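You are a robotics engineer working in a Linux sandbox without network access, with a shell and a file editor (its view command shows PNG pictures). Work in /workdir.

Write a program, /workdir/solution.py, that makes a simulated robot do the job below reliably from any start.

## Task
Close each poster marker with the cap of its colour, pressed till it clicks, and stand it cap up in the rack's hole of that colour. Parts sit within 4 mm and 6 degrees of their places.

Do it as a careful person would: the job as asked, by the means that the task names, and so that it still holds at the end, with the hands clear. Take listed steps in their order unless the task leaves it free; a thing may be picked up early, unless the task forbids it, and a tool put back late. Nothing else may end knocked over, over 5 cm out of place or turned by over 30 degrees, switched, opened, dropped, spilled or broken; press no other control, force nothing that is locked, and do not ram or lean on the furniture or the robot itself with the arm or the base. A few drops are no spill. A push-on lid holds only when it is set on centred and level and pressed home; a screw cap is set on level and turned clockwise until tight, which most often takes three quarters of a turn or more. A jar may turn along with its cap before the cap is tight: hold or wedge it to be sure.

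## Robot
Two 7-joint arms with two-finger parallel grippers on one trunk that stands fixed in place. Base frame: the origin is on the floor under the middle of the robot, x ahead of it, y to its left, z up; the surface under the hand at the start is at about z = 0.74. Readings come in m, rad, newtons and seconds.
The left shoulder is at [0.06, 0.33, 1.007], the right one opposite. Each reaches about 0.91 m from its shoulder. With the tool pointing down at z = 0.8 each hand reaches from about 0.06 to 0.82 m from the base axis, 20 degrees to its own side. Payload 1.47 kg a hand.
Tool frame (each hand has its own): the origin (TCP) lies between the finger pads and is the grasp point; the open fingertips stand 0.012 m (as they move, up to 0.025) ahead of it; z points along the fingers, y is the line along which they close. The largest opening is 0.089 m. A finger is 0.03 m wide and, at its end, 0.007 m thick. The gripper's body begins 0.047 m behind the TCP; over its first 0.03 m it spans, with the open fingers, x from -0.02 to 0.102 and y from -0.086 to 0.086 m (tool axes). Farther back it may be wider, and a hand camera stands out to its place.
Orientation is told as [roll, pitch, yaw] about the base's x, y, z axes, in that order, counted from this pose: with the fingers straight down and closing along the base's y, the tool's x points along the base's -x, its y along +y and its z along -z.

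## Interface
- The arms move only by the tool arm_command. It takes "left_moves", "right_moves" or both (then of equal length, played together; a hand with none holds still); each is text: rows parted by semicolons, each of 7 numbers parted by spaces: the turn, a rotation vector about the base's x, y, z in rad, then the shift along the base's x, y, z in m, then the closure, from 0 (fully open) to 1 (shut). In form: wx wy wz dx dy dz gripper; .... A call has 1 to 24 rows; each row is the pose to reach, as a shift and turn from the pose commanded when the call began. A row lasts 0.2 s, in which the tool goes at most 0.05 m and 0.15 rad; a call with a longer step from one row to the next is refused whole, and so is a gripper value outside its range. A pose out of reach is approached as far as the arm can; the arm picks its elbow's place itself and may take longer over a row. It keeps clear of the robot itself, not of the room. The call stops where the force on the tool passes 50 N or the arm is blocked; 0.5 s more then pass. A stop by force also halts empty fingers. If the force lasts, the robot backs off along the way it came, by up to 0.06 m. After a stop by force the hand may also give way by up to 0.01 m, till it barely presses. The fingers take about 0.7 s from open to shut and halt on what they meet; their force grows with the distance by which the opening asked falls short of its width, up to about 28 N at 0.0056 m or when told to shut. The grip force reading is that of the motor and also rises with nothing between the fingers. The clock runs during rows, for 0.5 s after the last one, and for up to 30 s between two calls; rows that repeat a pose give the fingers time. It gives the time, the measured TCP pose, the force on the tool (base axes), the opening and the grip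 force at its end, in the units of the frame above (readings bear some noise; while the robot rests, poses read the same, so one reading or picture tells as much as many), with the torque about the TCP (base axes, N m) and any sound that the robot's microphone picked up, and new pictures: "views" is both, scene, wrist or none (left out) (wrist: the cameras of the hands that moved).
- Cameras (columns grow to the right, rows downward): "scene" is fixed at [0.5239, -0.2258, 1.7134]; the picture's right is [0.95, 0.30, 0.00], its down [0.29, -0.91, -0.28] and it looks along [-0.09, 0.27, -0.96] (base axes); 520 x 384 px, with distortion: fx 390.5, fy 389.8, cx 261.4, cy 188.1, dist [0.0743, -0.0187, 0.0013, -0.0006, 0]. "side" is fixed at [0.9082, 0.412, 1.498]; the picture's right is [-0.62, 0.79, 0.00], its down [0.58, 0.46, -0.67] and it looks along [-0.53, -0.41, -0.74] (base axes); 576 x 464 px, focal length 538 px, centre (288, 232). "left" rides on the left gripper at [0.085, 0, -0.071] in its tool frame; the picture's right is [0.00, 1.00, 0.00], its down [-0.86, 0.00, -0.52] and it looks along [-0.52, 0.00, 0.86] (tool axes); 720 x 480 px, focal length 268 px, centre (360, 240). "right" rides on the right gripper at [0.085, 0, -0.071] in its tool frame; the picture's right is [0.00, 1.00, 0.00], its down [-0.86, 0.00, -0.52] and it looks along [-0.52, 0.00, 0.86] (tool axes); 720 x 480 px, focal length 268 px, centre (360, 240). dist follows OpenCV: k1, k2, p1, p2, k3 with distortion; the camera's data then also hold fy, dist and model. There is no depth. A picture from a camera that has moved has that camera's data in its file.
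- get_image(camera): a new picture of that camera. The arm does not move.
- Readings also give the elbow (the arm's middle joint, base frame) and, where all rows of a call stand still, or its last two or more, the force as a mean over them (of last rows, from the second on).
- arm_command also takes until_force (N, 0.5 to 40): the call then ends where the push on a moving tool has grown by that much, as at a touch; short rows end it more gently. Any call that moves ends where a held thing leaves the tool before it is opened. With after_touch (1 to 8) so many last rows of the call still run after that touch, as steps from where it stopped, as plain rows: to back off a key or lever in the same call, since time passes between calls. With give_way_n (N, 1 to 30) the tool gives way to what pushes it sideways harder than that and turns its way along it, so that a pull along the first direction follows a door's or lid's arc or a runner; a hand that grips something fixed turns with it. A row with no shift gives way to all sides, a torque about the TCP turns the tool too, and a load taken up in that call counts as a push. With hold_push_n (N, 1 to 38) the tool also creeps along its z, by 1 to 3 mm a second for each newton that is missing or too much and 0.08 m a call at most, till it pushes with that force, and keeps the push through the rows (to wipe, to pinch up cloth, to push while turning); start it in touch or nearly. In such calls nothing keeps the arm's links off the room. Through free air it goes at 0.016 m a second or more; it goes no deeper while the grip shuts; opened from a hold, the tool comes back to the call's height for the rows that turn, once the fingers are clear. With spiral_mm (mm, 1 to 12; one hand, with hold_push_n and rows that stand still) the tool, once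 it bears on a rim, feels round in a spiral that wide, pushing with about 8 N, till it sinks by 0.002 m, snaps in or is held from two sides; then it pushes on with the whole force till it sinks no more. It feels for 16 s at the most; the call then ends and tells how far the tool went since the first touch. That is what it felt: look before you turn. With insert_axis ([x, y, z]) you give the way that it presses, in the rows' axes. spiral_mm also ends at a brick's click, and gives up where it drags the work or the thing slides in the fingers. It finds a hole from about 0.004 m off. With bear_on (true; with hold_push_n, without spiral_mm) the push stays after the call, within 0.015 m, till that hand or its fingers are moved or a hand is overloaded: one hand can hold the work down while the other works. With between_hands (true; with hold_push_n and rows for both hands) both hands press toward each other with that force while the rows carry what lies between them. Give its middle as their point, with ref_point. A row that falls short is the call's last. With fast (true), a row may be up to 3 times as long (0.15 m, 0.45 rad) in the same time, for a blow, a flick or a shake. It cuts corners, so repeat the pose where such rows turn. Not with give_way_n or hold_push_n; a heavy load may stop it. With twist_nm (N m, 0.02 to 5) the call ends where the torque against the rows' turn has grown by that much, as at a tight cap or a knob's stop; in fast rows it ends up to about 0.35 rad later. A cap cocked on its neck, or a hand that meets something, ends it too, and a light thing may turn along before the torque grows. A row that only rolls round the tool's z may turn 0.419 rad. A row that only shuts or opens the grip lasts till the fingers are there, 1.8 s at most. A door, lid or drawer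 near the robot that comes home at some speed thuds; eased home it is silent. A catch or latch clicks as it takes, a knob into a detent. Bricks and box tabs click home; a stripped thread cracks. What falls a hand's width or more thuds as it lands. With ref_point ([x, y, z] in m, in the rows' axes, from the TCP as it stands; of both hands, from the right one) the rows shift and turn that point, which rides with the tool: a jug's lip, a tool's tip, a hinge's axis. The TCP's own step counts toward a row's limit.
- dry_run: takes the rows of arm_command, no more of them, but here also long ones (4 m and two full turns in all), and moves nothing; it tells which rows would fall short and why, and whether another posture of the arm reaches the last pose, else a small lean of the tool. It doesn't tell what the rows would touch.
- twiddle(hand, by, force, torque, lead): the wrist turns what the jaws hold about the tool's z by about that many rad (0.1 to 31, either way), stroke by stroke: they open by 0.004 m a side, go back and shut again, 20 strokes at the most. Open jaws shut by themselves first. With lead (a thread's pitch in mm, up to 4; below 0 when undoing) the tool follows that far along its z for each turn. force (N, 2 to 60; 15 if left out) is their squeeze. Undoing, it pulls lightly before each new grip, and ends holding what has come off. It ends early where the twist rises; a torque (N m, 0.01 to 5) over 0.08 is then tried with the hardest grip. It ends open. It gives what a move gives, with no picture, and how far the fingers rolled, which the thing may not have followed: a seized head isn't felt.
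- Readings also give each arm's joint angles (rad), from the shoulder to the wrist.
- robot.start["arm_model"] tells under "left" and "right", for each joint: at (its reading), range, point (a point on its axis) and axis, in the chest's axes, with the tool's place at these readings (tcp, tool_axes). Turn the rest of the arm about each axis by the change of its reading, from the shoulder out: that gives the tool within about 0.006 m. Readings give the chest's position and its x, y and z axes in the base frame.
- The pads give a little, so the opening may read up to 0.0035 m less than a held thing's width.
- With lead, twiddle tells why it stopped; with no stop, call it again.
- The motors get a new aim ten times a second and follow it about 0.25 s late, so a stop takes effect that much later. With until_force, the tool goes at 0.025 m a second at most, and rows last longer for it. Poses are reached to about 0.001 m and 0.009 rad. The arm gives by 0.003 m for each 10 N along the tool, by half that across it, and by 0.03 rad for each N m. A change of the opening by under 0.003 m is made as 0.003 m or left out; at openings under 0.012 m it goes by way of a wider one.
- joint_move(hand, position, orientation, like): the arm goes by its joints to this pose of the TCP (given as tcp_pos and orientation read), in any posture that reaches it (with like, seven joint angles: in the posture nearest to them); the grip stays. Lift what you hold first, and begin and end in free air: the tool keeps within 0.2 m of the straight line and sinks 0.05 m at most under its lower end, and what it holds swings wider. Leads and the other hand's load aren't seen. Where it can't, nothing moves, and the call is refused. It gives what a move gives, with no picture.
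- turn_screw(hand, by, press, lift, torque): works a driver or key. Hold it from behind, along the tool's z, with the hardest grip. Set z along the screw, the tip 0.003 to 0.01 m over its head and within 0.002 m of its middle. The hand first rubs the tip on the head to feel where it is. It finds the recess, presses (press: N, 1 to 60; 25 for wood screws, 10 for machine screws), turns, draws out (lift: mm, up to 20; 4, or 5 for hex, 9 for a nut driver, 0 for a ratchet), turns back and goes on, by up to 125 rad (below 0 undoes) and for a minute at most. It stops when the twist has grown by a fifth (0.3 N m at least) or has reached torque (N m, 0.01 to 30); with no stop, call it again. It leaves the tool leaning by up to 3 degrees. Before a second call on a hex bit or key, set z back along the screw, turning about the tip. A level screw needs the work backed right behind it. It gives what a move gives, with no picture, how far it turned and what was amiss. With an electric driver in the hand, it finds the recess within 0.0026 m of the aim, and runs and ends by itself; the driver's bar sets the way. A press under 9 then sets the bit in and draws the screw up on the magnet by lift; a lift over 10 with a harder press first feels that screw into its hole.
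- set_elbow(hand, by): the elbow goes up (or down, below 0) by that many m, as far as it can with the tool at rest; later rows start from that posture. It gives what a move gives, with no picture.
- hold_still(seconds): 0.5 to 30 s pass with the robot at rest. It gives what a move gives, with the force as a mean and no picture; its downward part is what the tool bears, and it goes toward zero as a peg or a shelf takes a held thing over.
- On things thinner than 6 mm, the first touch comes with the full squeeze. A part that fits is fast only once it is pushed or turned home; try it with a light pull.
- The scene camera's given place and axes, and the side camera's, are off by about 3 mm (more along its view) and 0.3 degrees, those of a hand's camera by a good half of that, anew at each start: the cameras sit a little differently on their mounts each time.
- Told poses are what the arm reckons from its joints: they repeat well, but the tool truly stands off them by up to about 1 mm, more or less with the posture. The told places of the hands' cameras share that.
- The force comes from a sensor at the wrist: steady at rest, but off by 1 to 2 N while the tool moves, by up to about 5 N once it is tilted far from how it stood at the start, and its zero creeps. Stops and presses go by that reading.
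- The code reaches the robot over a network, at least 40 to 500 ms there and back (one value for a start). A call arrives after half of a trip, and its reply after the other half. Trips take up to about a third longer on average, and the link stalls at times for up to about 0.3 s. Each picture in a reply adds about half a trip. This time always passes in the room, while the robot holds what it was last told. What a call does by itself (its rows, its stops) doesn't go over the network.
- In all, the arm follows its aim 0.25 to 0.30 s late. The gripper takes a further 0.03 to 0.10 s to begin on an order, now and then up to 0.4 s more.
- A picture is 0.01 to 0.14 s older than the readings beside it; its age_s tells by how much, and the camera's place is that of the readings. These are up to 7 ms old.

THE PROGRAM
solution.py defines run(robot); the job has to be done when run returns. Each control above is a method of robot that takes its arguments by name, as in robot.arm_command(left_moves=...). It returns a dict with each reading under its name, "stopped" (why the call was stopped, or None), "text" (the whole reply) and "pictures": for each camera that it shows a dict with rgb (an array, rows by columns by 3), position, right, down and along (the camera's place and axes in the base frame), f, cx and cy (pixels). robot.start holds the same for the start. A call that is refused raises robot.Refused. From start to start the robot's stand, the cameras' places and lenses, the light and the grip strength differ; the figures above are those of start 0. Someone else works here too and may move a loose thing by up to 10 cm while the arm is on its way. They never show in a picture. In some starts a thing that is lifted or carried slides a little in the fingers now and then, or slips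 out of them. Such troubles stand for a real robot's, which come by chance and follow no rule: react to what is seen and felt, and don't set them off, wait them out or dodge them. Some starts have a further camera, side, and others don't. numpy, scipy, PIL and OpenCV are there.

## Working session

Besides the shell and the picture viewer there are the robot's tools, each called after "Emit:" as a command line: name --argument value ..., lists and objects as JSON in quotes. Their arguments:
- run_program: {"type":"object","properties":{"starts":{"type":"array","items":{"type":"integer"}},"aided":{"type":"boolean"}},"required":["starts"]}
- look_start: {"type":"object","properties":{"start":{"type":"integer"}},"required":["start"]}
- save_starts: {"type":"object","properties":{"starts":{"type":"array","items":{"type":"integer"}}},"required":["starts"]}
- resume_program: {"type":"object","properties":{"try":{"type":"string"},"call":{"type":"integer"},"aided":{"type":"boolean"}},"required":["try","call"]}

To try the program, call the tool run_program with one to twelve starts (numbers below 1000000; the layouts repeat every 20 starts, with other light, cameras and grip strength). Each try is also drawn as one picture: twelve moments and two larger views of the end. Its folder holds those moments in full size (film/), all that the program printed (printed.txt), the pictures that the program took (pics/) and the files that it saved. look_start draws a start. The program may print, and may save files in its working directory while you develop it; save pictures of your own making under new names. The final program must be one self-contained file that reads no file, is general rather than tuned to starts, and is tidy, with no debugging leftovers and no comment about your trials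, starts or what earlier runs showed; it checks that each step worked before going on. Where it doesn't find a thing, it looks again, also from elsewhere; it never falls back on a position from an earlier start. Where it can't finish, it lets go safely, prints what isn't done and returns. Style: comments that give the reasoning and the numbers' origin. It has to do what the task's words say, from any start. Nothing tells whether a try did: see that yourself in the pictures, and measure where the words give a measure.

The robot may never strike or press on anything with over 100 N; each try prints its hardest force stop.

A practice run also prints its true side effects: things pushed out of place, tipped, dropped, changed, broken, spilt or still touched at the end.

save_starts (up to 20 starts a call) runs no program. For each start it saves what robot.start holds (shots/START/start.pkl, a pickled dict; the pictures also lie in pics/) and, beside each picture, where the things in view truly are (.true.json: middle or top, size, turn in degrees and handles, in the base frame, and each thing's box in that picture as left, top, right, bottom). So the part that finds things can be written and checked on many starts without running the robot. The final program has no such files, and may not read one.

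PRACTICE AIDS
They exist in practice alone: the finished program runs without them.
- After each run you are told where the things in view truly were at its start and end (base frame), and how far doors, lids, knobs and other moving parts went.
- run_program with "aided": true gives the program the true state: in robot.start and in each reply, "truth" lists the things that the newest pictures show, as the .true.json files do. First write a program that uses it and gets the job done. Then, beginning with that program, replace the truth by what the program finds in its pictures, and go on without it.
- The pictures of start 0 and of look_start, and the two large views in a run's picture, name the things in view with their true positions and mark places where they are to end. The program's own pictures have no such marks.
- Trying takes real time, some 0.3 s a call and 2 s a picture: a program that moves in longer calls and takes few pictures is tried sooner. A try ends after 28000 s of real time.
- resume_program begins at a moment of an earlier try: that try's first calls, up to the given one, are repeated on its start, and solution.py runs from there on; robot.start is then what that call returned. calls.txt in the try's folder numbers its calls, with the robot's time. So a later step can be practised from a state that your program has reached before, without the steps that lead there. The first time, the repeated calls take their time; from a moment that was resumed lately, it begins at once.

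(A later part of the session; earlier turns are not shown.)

```bash
cd /workdir && wc -l src/*.py dev/*.py && cat src/a_geometry.py
```

```text
  275 src/a_geometry.py
  226 src/b_motion.py
  484 src/d_job.py
   42 dev/base.py
   28 dev/cstat.py
   14 dev/e1.py
   40 dev/e2.py
   25 dev/e3.py
   32 dev/e4.py
   47 dev/e5.py
   11 dev/e6.py
   19 dev/e7.py
   20 dev/e8.py
   39 dev/fake.py
   25 dev/kin.py
   81 dev/logger.py
    7 dev/mont.py
   18 dev/rect.py
   41 dev/stub.py
   31 dev/t_geo.py
   16 dev/t_ref.py
   20 dev/t_stand.py
 1541 total
"""Close each poster marker with its cap and stand it in the rack's hole of its colour.

One hand takes the marker across its barrel, the other takes the cap from above. They meet in the air, where each
hand's camera sees both parts, and press them together till the click is heard. The marker is then passed into a grip
from which the camera sees both its butt and the rack, and is stood in its hole. Every part is looked at just before
it is touched, and every step is checked; a part that was moved or has dropped is looked for again.

Lengths are in metres, angles in radians, forces in newtons; positions are in the base frame unless said otherwise.
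"""
from collections import namedtuple

import cv2
import numpy as np
from scipy.spatial.transform import Rotation

HANDS = ("left", "right")
COLOURS = ("red", "orange", "yellow", "green", "blue", "purple", "black")
UP = np.array([0.0, 0.0, 1.0])
DEG = np.pi / 180

# The parts' sizes, measured in rectified pictures of the hand cameras. A profile lists the pieces of a round body as
# (from, to, radius at from, radius at to, is label), counted from the marker's butt or from the cap's mouth.
BARREL_R, SHOULDER, MARKER_L = 0.0080, 0.1050, 0.1280
CAP_R, CAP_L = 0.0090, 0.0340
LABEL = (0.0400, 0.0910)
BARREL = [(0.0, 0.001, 0.0072, BARREL_R, False), (0.001, LABEL[0], BARREL_R, BARREL_R, False),
          (LABEL[0], LABEL[1], BARREL_R, BARREL_R, True), (LABEL[1], SHOULDER, BARREL_R, BARREL_R, False)]
NIB = [(SHOULDER, 0.113, 0.0058, 0.0050, False), (0.113, 0.1205, 0.0050, 0.0031, False),
       (0.1205, 0.1265, 0.0022, 0.0020, False), (0.1265, MARKER_L, 0.0020, 0.0009, False)]
CAP = [(0.0, CAP_L - 0.001, CAP_R, CAP_R, False), (CAP_L - 0.001, CAP_L, CAP_R, CAP_R - 0.001, False)]
PROFILE = {"marker": np.array(BARREL + NIB, float), "cap": np.array(CAP, float),
           "closed": np.array(BARREL + [(a + SHOULDER, b + SHOULDER, *rest) for a, b, *rest in CAP], float)}

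# The rack, in its own frame: the origin is the middle hole's mouth, x points from the colour dots to the holes.
HOLES, PITCH, HOLE_R, HOLE_DEPTH = 7, 0.038, 0.0097, 0.034
DOT_X, DOT_R = -0.024, 0.0075
RACK_MIDDLE, RACK_HALF = np.array([-0.007, 0.0, -0.023]), np.array([0.030, 0.140, 0.023])
TABLE_Z = 0.74        # given as "about"; the true heights come from the rack's fit and from touch
BOARD_RISE = 0.009    # the work board's face above the table

FULL_OPENING = 0.089
CAMERA = np.array([0.085, 0.0, -0.071])     # a hand camera in its tool's frame


class Trouble(Exception):
    """A step did not work out; the job looks again and goes on from what it then finds."""


# ---------------------------------------------------------------------------------------------------------- geometry

def unit(v):
    v = np.asarray(v, float)
    return v / np.maximum(np.linalg.norm(v, axis=-1, keepdims=True), 1e-12)


def dot(a, b):
    return np.sum(a * b, axis=-1)


def across(v, axis):
    """The part of v at right angles to a unit axis."""
    return v - axis * dot(v, axis)[..., None]


def turn(rotvec):
    return Rotation.from_rotvec(rotvec).as_matrix()


def turn_between(R_from, R_to):
    """Rotation vector, in base axes, that takes one orientation to another."""
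    return Rotation.from_matrix(R_to @ np.swapaxes(R_from, -1, -2)).as_rotvec()


def swing(a, b):
    """Rotation vector of the shortest turn that takes direction a to direction b."""
    c = np.cross(a, b)
    return unit(c) * np.arctan2(np.linalg.norm(c), a @ b)


def frame(first, second):
    """Right-handed axes (as columns): the first along `first`, the second as near `second` as can be."""
    first, second = np.broadcast_arrays(unit(first), np.asarray(second, float))
    second = unit(across(second, first))
    return np.stack([first, second, np.cross(first, second)], axis=-1)


def level(azimuth):
    azimuth = np.asarray(azimuth, float)
    return np.stack([np.cos(azimuth), np.sin(azimuth), 0 * azimuth], axis=-1)


def around(axis, angles):
    """Unit vectors at right angles to an axis, at the given angles round it."""
    F = frame(axis, np.where(np.abs(axis[..., 2:]) < 0.9, UP, level(0.0)))
    angles = np.asarray(angles, float)[..., None]
    return F[..., 1] * np.cos(angles) + F[..., 2] * np.sin(angles)


def apply(R, v):
    return (R @ np.asarray(v, float)[..., None])[..., 0]


FINGERS_DOWN = np.diag([-1.0, 1.0, -1.0])   # the tool's axes at roll = pitch = yaw = 0


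def from_angles(angles):
    return Rotation.from_euler("xyz", angles).as_matrix() @ FINGERS_DOWN


def to_angles(R):
    """Roll, pitch and yaw. The roll is solved last, which stays exact where the tool is level (pitch 90 degrees)."""
    M = R @ FINGERS_DOWN
    yaw, pitch = np.arctan2(M[1, 0], M[0, 0]), np.arctan2(-M[2, 0], np.hypot(M[0, 0], M[1, 0]))
    rest = Rotation.from_euler("xyz", [0.0, pitch, yaw]).as_matrix().T @ M
    return [float(np.arctan2(rest[2, 1], rest[1, 1])), float(pitch), float(yaw)]


class Rod:
    """The place of a round part: a point (the marker's butt, the cap's mouth) and the axis from there on."""

    def __init__(self, base, axis):
        self.base, self.axis = np.asarray(base, float), unit(axis)

    def at(self, s):
        return self.base + self.axis * s

    def carried(self, p, R):
        """From a tool's frame into the base frame."""
        return Rod(p + apply(R, self.base), apply(R, self.axis))

    def seen_from(self, p, R):
        """From the base frame into a tool's frame."""
        return Rod(R.T @ (self.base - p), R.T @ self.axis)

    def slid(self, s):
        return Rod(self.at(s), self.axis)


def grip_of(s, ahead, angle):
    """A rod in the tool's frame, whose point s lies `ahead` of the TCP. At angle 0 its axis points back into the
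    gripper, at +90 degrees to the camera's side, at -90 degrees away from it."""
    axis = np.array([np.sin(angle), 0.0, -np.cos(angle)])
    return Rod(np.array([0.0, 0.0, ahead]) - axis * s, axis)


def tool_for(grip, rod, closing):
    """The tool pose(s) that put a gripped rod on `rod`, with the fingers closing along `closing`."""
    R = frame(rod.axis, closing) @ frame(grip.axis, [0.0, 1.0, 0.0]).T
    return rod.base - apply(R, grip.base), R


# --------------------------------------------------------------------------------------------------- the robot's shape

def finger_joint(opening):
    """Where a finger hangs on its 55 mm parallel links, (y, z) in the tool frame. With the tip 61 mm further on, this
    gives the stated 12 mm (open) to 25 mm (shut) of fingertip ahead of the TCP."""
    y = opening / 2 + 0.026
    return y, -0.091 + np.sqrt(0.055 ** 2 - (y - 0.035) ** 2)


def fingertip(opening):
    return finger_joint(opening)[1] + 0.061


def hand_balls(opening):
    """The hand as balls (x, y, z, radius) in the tool frame: from the stated sizes and from pictures of it."""
    y, z = finger_joint(opening)
    pad, tip = opening / 2, fingertip(opening)
    half = []
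    for k in range(6):
        r = 0.0035 + 0.0007 * k
        half += [(x * (0.015 - r), pad + r, tip - 0.0035 - 0.0075 * k, r) for x in (-1, -0.33, 0.33, 1)]
    for x in (-0.007, 0.007):
        half += [(x, pad + 0.014, z + 0.012, 0.010), (x, y, z, 0.010), (x, y - 0.014, z + 0.004, 0.010),
                 (x, 0.6 * y + 0.019, z - 0.016, 0.012), (x, 0.3 * y + 0.033, z - 0.032, 0.014)]
    half += [(0, 0.033, -0.067, 0.022), (0, 0.011, -0.067, 0.022), (0, 0.025, -0.090, 0.029)]
    middle = [(0, 0, -0.095, 0.034), (0, 0, -0.120, 0.042), (0, 0, -0.150, 0.043), (0, 0, -0.185, 0.046),
              (0, 0, -0.220, 0.050), (0.050, 0, -0.108, 0.012), (0.068, 0, -0.098, 0.012), (0.092, 0, -0.083, 0.027)]
    half = np.array(half)
    return np.vstack([half, half * [1, -1, 1, 1], middle])


def rod_balls(kind, rod):
    length = PROFILE[kind][-1, 1]
    s = np.linspace(0.007, length - 0.007, int(length / 0.009))[:, None]
    return np.c_[rod.at(s), np.full(len(s), CAP_R)]


def placed(balls, p, R):
    """Balls of the tool frame at one or many tool poses."""
    centres = p[..., None, :] + balls[:, :3] @ np.swapaxes(R, -1, -2)
    return np.concatenate([centres, np.broadcast_to(balls[:, 3:], centres.shape[:-1] + (1,))], axis=-1)


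def ball_gap(a, b):
    """The least gap between two sets of balls, for each of many poses."""
    A, B = a[..., :3], b[..., :3]
    square = dot(A, A)[..., :, None] + dot(B, B)[..., None, :] - 2 * A @ np.swapaxes(B, -1, -2)
    gap = np.sqrt(np.maximum(square, 0)) - a[..., :, None, 3] - b[..., None, :, 3]
    return gap.min(axis=(-1, -2))


class Arm:
    """Kinematics of one arm, from robot.start["arm_model"], for many postures at once."""
    # A posture with the elbow up and the wrist bent; joint 1 is counted toward the middle on both arms.
    EASY = np.array([0.45, 0.35, -0.15, 1.9, 0.0, 0.8, 0.0])

    def __init__(self, model, chest, chest_axes):
        self.zero, self.range = np.array(model["at"]), np.array(model["range"])
        self.points = chest + np.array(model["point"]) @ chest_axes
        self.axes = unit(np.array(model["axis"]) @ chest_axes)
        self.tcp = chest + np.array(model["tcp"]) @ chest_axes
        self.tool = Rotation.from_matrix((np.array(model["tool_axes"]) @ chest_axes).T).as_matrix()
        self.shoulder = self.points[0]
        self.skew = np.array([np.cross(np.eye(3), a) for a in self.axes])

    def forward(self, Q):
        """TCP, tool axes, and each joint's point and axis."""
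        change = Q - self.zero
        R, t = np.broadcast_to(np.eye(3), (len(Q), 3, 3)), np.zeros((len(Q), 3))
        points, axes = np.empty((len(Q), 7, 3)), np.empty((len(Q), 7, 3))
        for j, K in enumerate(self.skew):
            points[:, j], axes[:, j] = R @ self.points[j] + t, R @ self.axes[j]
            a = change[:, j, None, None]
            R = R @ (np.eye(3) + np.sin(a) * K + (1 - np.cos(a)) * (K @ K))
            t = points[:, j] - R @ self.points[j]
        return R @ self.tcp + t, R @ self.tool, points, axes

    def links(self, points):
        """The upper arm, forearm and wrist as balls; their radii are taken generously from the pictures."""
        shoulder, elbow, wrist = points[:, 0], points[:, 3], points[:, 5]
        chain = [(0.5 * (shoulder + elbow), 0.08), (elbow, 0.08), (wrist, 0.06)]
        chain += [(elbow + f * (wrist - elbow), 0.075 - 0.015 * f) for f in (0.25, 0.5, 0.75)]
        return np.stack([np.c_[c, np.full(len(c), r)] for c, r in chain], axis=1)

    def strain(self, Q):
        """How awkward postures are: near a joint's end, elbow low or stretched, wrist straight (ill conditioned)."""
        room = np.minimum(Q - self.range[:, 0], self.range[:, 1] - Q)
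        return (np.sum(8 * np.maximum(0.45 - room, 0) ** 2, axis=1) + 0.6 * (Q[:, 2] - self.EASY[2]) ** 2
                + 0.1 * (Q[:, 0] - self.EASY[0]) ** 2 + 0.04 * Q[:, 4] ** 2
                + 4 * np.maximum(0.4 - np.abs(Q[:, 5]), 0) ** 2 + 2 * np.maximum(0.9 - Q[:, 3], 0) ** 2)

    def inverse(self, p, R, Q, relax=False, steps=14):
        """Damped least squares from the postures Q. With relax, the spare joint is used to lessen the strain."""
        Q = np.array(Q, float)
        for step in range(steps + 1):
            at, axes_now, points, axes = self.forward(Q)
            error = np.c_[p - at, 0.3 * turn_between(axes_now, R)]
            if step == steps:
                room = np.minimum(Q - self.range[:, 0], self.range[:, 1] - Q).min(axis=1)
                return Q, (np.linalg.norm(error, axis=1) < 0.001) & (room > 0.07)
            Jt = np.concatenate([np.cross(axes, at[:, None] - points), 0.3 * axes], axis=2)
            J = np.swapaxes(Jt, 1, 2)
            pull = np.zeros_like(Q)
            if relax and step < steps - 4:
                slope = np.stack([self.strain(Q + 0.01 * e) - self.strain(Q - 0.01 * e) for e in np.eye(7)], axis=1)
                pull = np.clip(-0.15 * slope / 0.02, -0.2, 0.2)
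            move = pull + apply(Jt, np.linalg.solve(J @ Jt + 1e-4 * np.eye(6), (error - apply(J, pull))[..., None])[..., 0])
            Q += move * np.minimum(1, 0.5 / np.abs(move).max(axis=1, initial=1e-9))[:, None]
            if relax:
                Q[:, 6] = (Q[:, 6] + np.pi) % (2 * np.pi) - np.pi
            Q[:, :6] = np.clip(Q[:, :6], self.range[:6, 0], self.range[:6, 1])

    def postures(self, p, R):
        """The easiest posture for each of many tool poses, and its strain (infinite where there is none)."""
        seeds = np.repeat(self.EASY[None], 3, axis=0)
        seeds[:, 4] = (0.0, 1.5, -1.5)
        Q, P, RR = np.tile(seeds, (len(p), 1)), np.repeat(p, 3, axis=0), np.repeat(R, 3, axis=0)
        _, axes_now, _, axes = self.forward(Q)
        x_now, x_asked, spin = axes_now[:, :, 0], RR[:, :, 0], axes[:, 6]
        Q[:, 6] += np.arctan2(dot(np.cross(x_now, x_asked), spin), dot(x_now, x_asked))
        Q, solved = self.inverse(P, RR, Q, relax=True, steps=24)
        strain = np.where(solved, self.strain(Q), np.inf).reshape(-1, 3)
        best = strain.argmin(axis=1)
        return Q.reshape(-1, 3, 7)[np.arange(len(p)), best], strain.min(axis=1)
```

```bash
cd /workdir && cat src/b_motion.py
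```

```text
# ------------------------------------------------------------------------------------------- what is known of the bench

class Part:
    """A marker, a cap or a closed marker. Its rod is None while it is in a hand or its place is unknown."""

    def __init__(self, colour, kind):
        self.colour, self.kind = colour, kind
        self.length = PROFILE[kind][-1, 1]
        self.radius = BARREL_R if kind == "marker" else CAP_R
        self.rod = None
        self.fast = self.racked = False     # the cap has clicked; the marker stands in its hole

    def __str__(self):
        return f"{self.colour} {'closed marker' if self.kind == 'closed' else self.kind}"


class Bench:
    def __init__(self):
        self.parts = {(colour, kind): Part(colour, kind) for colour in COLOURS for kind in ("marker", "cap")}
        self.rack = None                      # (origin, axes)
        self.order = None                     # the holes' colours, along the rack's y
        self.floor = TABLE_Z + BOARD_RISE     # height of the board's face
        self.middle = None                    # a point of the board in front of the rack, where the hands meet

    def mouth(self, colour):
        return self.rack[0] + self.rack[1][:, 1] * PITCH * (self.order.index(colour) - HOLES // 2)

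    def gap(self, balls, but=None, floor=None):
        """The least gap from a set of balls to the board, the rack and the parts, for each of many poses."""
        centres, radii = balls[..., :3], balls[..., 3]
        gap = (centres[..., 2] - radii).min(axis=-1) - (self.floor if floor is None else floor)
        if self.rack:
            outside = np.abs((centres - self.rack[0]) @ self.rack[1] - RACK_MIDDLE) - RACK_HALF
            gap = np.minimum(gap, (np.linalg.norm(np.maximum(outside, 0), axis=-1) - radii).min(axis=-1))
        things = [rod_balls(part.kind, part.rod) for part in self.parts.values() if part.rod and part is not but]
        return np.minimum(gap, ball_gap(balls, np.vstack(things))) if things else gap


# -------------------------------------------------------------------------------------------------------------- moving

class Hand:
    """One arm and its gripper: the newest readings, and the part it holds with that part's rod in the tool frame."""

    def __init__(self, name, start):
        self.name, self.side, self.other = name, 1 if name == "left" else -1, None
        self.arm = Arm(start["arm_model"][name], np.array(start["chest position"]), np.array(start["chest axes"]))
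        self.load = self.grip = None
        self.read(start)
        self.closure = float(np.clip(1 - self.opening / FULL_OPENING, 0, 1))

    def read(self, reply):
        self.p, self.R = np.array(reply[f"{self.name}_tcp_pos"]), from_angles(reply[f"{self.name}_orientation"])
        self.q, self.force = np.array(reply[f"{self.name}_joint angles"]), np.array(reply[f"{self.name}_ft_force"])
        self.opening = reply[f"{self.name}_opening"]

    @property
    def rod(self):
        return self.grip.carried(self.p, self.R)

    def shape(self, opening=None, loaded=True):
        """The hand and its load as balls. They swell by 5 % of their distance behind the TCP, since a small error in
        the tool's direction or in this model counts for more back there."""
        balls = hand_balls(self.opening if opening is None else opening)
        balls[:, 3] += 0.05 * np.maximum(-balls[:, 2] - 0.01, 0)
        return np.vstack([balls, rod_balls(self.load.kind, self.grip)]) if self.load and loaded else balls

    def whole(self, Q, shape):
        """Hand and arm as balls in the base frame, at each of the postures Q."""
        p, R, points, _ = self.arm.forward(np.atleast_2d(Q))
        return np.concatenate([placed(shape, p, R), self.arm.links(points)], axis=1)

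    def effort(self, Q):
        """A small cost for the way to postures Q; the last joint, which only rolls the hand, counts less."""
        return 0.12 * np.linalg.norm((Q - self.q) * [1, 1, 1, 1, 0.7, 0.7, 0.4], axis=-1)


class Body:
    """Moves the arms without touching what the bench is known to hold."""
    # Gaps kept on free paths, to the bench and to the other arm: joint_move ends up to 0.08 rad off the posture asked,
    # and so strays on the way, and it wants a few centimetres between the arms.
    MARGINS = np.array([0.015, 0.05])

    def __init__(self, robot, bench):
        self.robot, self.bench = robot, bench
        self.hands = left, right = [Hand(name, robot.start) for name in HANDS]
        left.other, right.other = right, left
        self.random = np.random.default_rng(0)
        self.clicked = False

    def call(self, control, **arguments):
        """Every move goes through here, so that no click and no lost part is missed."""
        reply = getattr(self.robot, control)(**arguments)
        self.clicked |= any(word in str(reply.get("heard")) for word in ("snap", "click"))
        for hand in self.hands:
            hand.read(reply)
        lost = [hand for hand in self.hands if hand.load and hand.opening < 0.003]
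        if lost:
            names = " and the ".join(str(hand.load) for hand in lost)
            for hand in lost:
                hand.load = hand.grip = None
            raise Trouble(f"the {names} slipped out of the fingers")
        return reply

    def play(self, rows, **options):
        texts = {f"{hand.name}_moves": "; ".join(" ".join(f"{v:.5f}" for v in (*row, hand.closure)) for row in steps)
                 for hand, steps in rows.items()}
        return self.call("arm_command", **texts, **options)

    def glide(self, hand, p, R=None, touch=None):
        """A straight move at 0.1 m/s at most. With touch (N) it ends where that force is met, and tells if it was."""
        change = np.r_[turn_between(hand.R, hand.R if R is None else R), p - hand.p]
        count = int(np.clip(np.ceil(max(np.linalg.norm(change[:3]) / 0.1, np.linalg.norm(change[3:]) / 0.02)), 1, 23))
        rows = change * np.minimum(np.arange(1, count + 2) / count, 1)[:, None]
        stopped = self.play({hand: rows}, **({"until_force": touch} if touch else {}))["stopped"]
        if stopped and touch:
            return True
        if stopped or np.linalg.norm(hand.p - p) > 0.006:
            raise Trouble(f"the {hand.name} arm fell short: {stopped or 'out of reach'}")
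        return False

    def back_off(self, hand, distance):
        self.glide(hand, hand.p - hand.R[:, 2] * distance)

    def open(self, hand, opening):
        hand.load = hand.grip = None
        if abs(hand.opening - opening) > 0.002 or hand.closure == 1:
            hand.closure = 1 - opening / FULL_OPENING
            self.play({hand: np.zeros((1, 6))})

    def shut(self, hand):
        hand.closure = 1.0
        self.play({hand: np.zeros((2, 6))})

    def room(self, hand, Q):
        """The least gaps to the bench and to the other arm (two columns) at each of the postures Q."""
        balls = hand.whole(Q, hand.shape())
        return np.c_[self.bench.gap(balls), ball_gap(balls, hand.other.whole(hand.other.q, hand.other.shape()))]

    def route(self, hand, goal, thorough):
        """Postures that lead to `goal` on straight lines in joint space: directly, by rising or drawing back first,
        or by way of a random posture. Near its two ends a path may be as tight as those ends are. A thorough search
        tries more detours, and then narrower margins."""
        ends, count = np.array([hand.q, goal]), 200 if thorough else 20
        end_room, (end_p, end_R, _, _) = self.room(hand, ends), hand.arm.forward(ends)
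        vias = ends[0] + self.random.uniform(-0.1, 1.1, (count, 1)) * (goal - ends[0])
        vias += self.random.normal(0, 1, (count, 7)) * self.random.uniform(0.05, 0.45, (count, 1))
        vias = np.clip(vias, hand.arm.range[:, 0] + 0.15, hand.arm.range[:, 1] - 0.15)
        vias = vias[np.argsort(np.linalg.norm(vias[:, None] - ends, axis=2).sum(axis=1) + hand.arm.strain(vias))]
        paths = [ends]
        for shift in (0.05 * UP, -0.06 * end_R[:, :, 2], 0.12 * UP, 0.08 * (UP - end_R[:, :, 2])):
            (first, last), solved = hand.arm.inverse(end_p + shift, end_R, ends)
            paths += [path for path, fine in (([ends[0], first, goal], solved[0]), ([ends[0], last, goal], solved[1]),
                                              ([ends[0], first, last, goal], solved.all())) if fine]
        paths += [[ends[0], via, goal] for via in vias]
        for share in (1.0, 0.3) if thorough else (1.0,):
            for path in paths if end_room[1].min() > 0 else ():
                Q = np.vstack([np.linspace(a, b, 4 + int(np.abs(b - a).max() / 0.08)) for a, b in zip(path, path[1:])])
                from_ends = np.linalg.norm(hand.arm.forward(Q)[0][:, None] - end_p, axis=2)[:, :, None]
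                needed = np.minimum(share * self.MARGINS, (end_room + share * 0.25 * from_ends).min(axis=1) - 0.002)
                if np.all(self.room(hand, Q[::4]) > needed[::4]) and np.all(self.room(hand, Q) > needed):
                    return path
        return None

    def travel(self, hand, goal, shoo=True):
        """Go to a posture through free air. With shoo, the other arm makes way if it has to."""
        for far in (False, True) if shoo else ():
            if self.room(hand, goal)[0, 1] > self.MARGINS[1] and self.follow(hand, self.route(hand, goal, False)):
                return
            self.stand_by(hand.other, far)
        if not self.follow(hand, self.route(hand, goal, True)):
            raise Trouble(f"no free way for the {hand.name} arm")

    def follow(self, hand, path):
        if path is None:
            return False
        for a, b in zip(path, path[1:]):
            # Long swings are split, so that the arm keeps to the path that was checked.
            for q in np.linspace(a, b, 2 + int(np.abs(b - a)[:6].max() / 1.2))[1:]:
                self.swing_to(hand, q)
        return True

    def swing_to(self, hand, q):
        """One straight leg in joint space. joint_move won't pass as near the other arm as rows will, so where it
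        refuses, the tool is led along the same path by rows."""
        Q = np.linspace(hand.q, q, 2 + int(np.abs(q - hand.q).sum() / 0.06))[1:]
        p, R = hand.arm.forward(Q)[:2]
        try:
            stopped = self.call("joint_move", hand=hand.name, position=p[-1].tolist(), orientation=to_angles(R[-1]),
                                like=q.tolist())["stopped"]
        except self.robot.Refused:
            for k in range(0, len(Q), 24):
                if stopped := self.play({hand: np.c_[turn_between(hand.R, R[k:k + 24]), p[k:k + 24] - hand.p]})["stopped"]:
                    break
        if stopped or np.linalg.norm(hand.p - p[-1]) > 0.01:
            raise Trouble(f"the {hand.name} arm fell short: {stopped or 'out of reach'}")

    def stand_by(self, hand, far=False):
        """Wait on the arm's own side, fingers down: over the board, or far off and high."""
        place = np.array([0.42, 0.36 * hand.side, 1.05])
        if not far and self.bench.middle is not None:
            place = self.bench.middle + [-0.03, 0.24 * hand.side, 0.22]
        R = turn(UP * np.arange(0, 360, 30)[:, None] * DEG) @ FINGERS_DOWN
        cost, Q = self.rate(hand, [(np.tile(place, (len(R), 1)), R)], hand.shape())
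        cost[self.room(hand, Q).min(axis=1) < 0.01] = np.inf
        if np.isfinite(cost.min()) and np.linalg.norm(hand.p - place) > 0.02:
            self.follow(hand, self.route(hand, Q[cost.argmin()], True))

    def rate(self, hand, stations, shape, but=None, floor=None):
        """The cost of each of many ways to do a step, and the posture to begin it in. A way is a row of tool poses
        (stations) that are joined by straight moves: the pose of the work comes first, the one to begin at last."""
        gap = np.min([self.bench.gap(placed(shape, p, R), but, floor) for p, R in stations], axis=0)
        cost, postures = np.full(len(gap), np.inf), np.tile(hand.q, (len(gap), 1))
        # Fingers that point upward or back at the robot only lead to contorted postures.
        pointing = stations[0][1][:, :, 2]
        free = np.flatnonzero((gap > 0) & (pointing[:, 2] < 0.2) & (pointing[:, 0] > -0.75))
        if len(free):
            Q, strain = hand.arm.postures(stations[0][0][free], stations[0][1][free])
            for p, R in stations[1:]:
                Q, solved = hand.arm.inverse(p[free], R[free], Q, steps=6)
                strain = np.where(solved, np.maximum(strain, hand.arm.strain(Q)), np.inf)
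            strain[self.bench.gap(hand.arm.links(hand.arm.forward(Q)[2])) < 0.01] = np.inf
            cost[free] = strain + hand.effort(Q) + 100 * np.maximum(0.006 - gap[free], 0)
            postures[free] = Q
        return cost, postures
```

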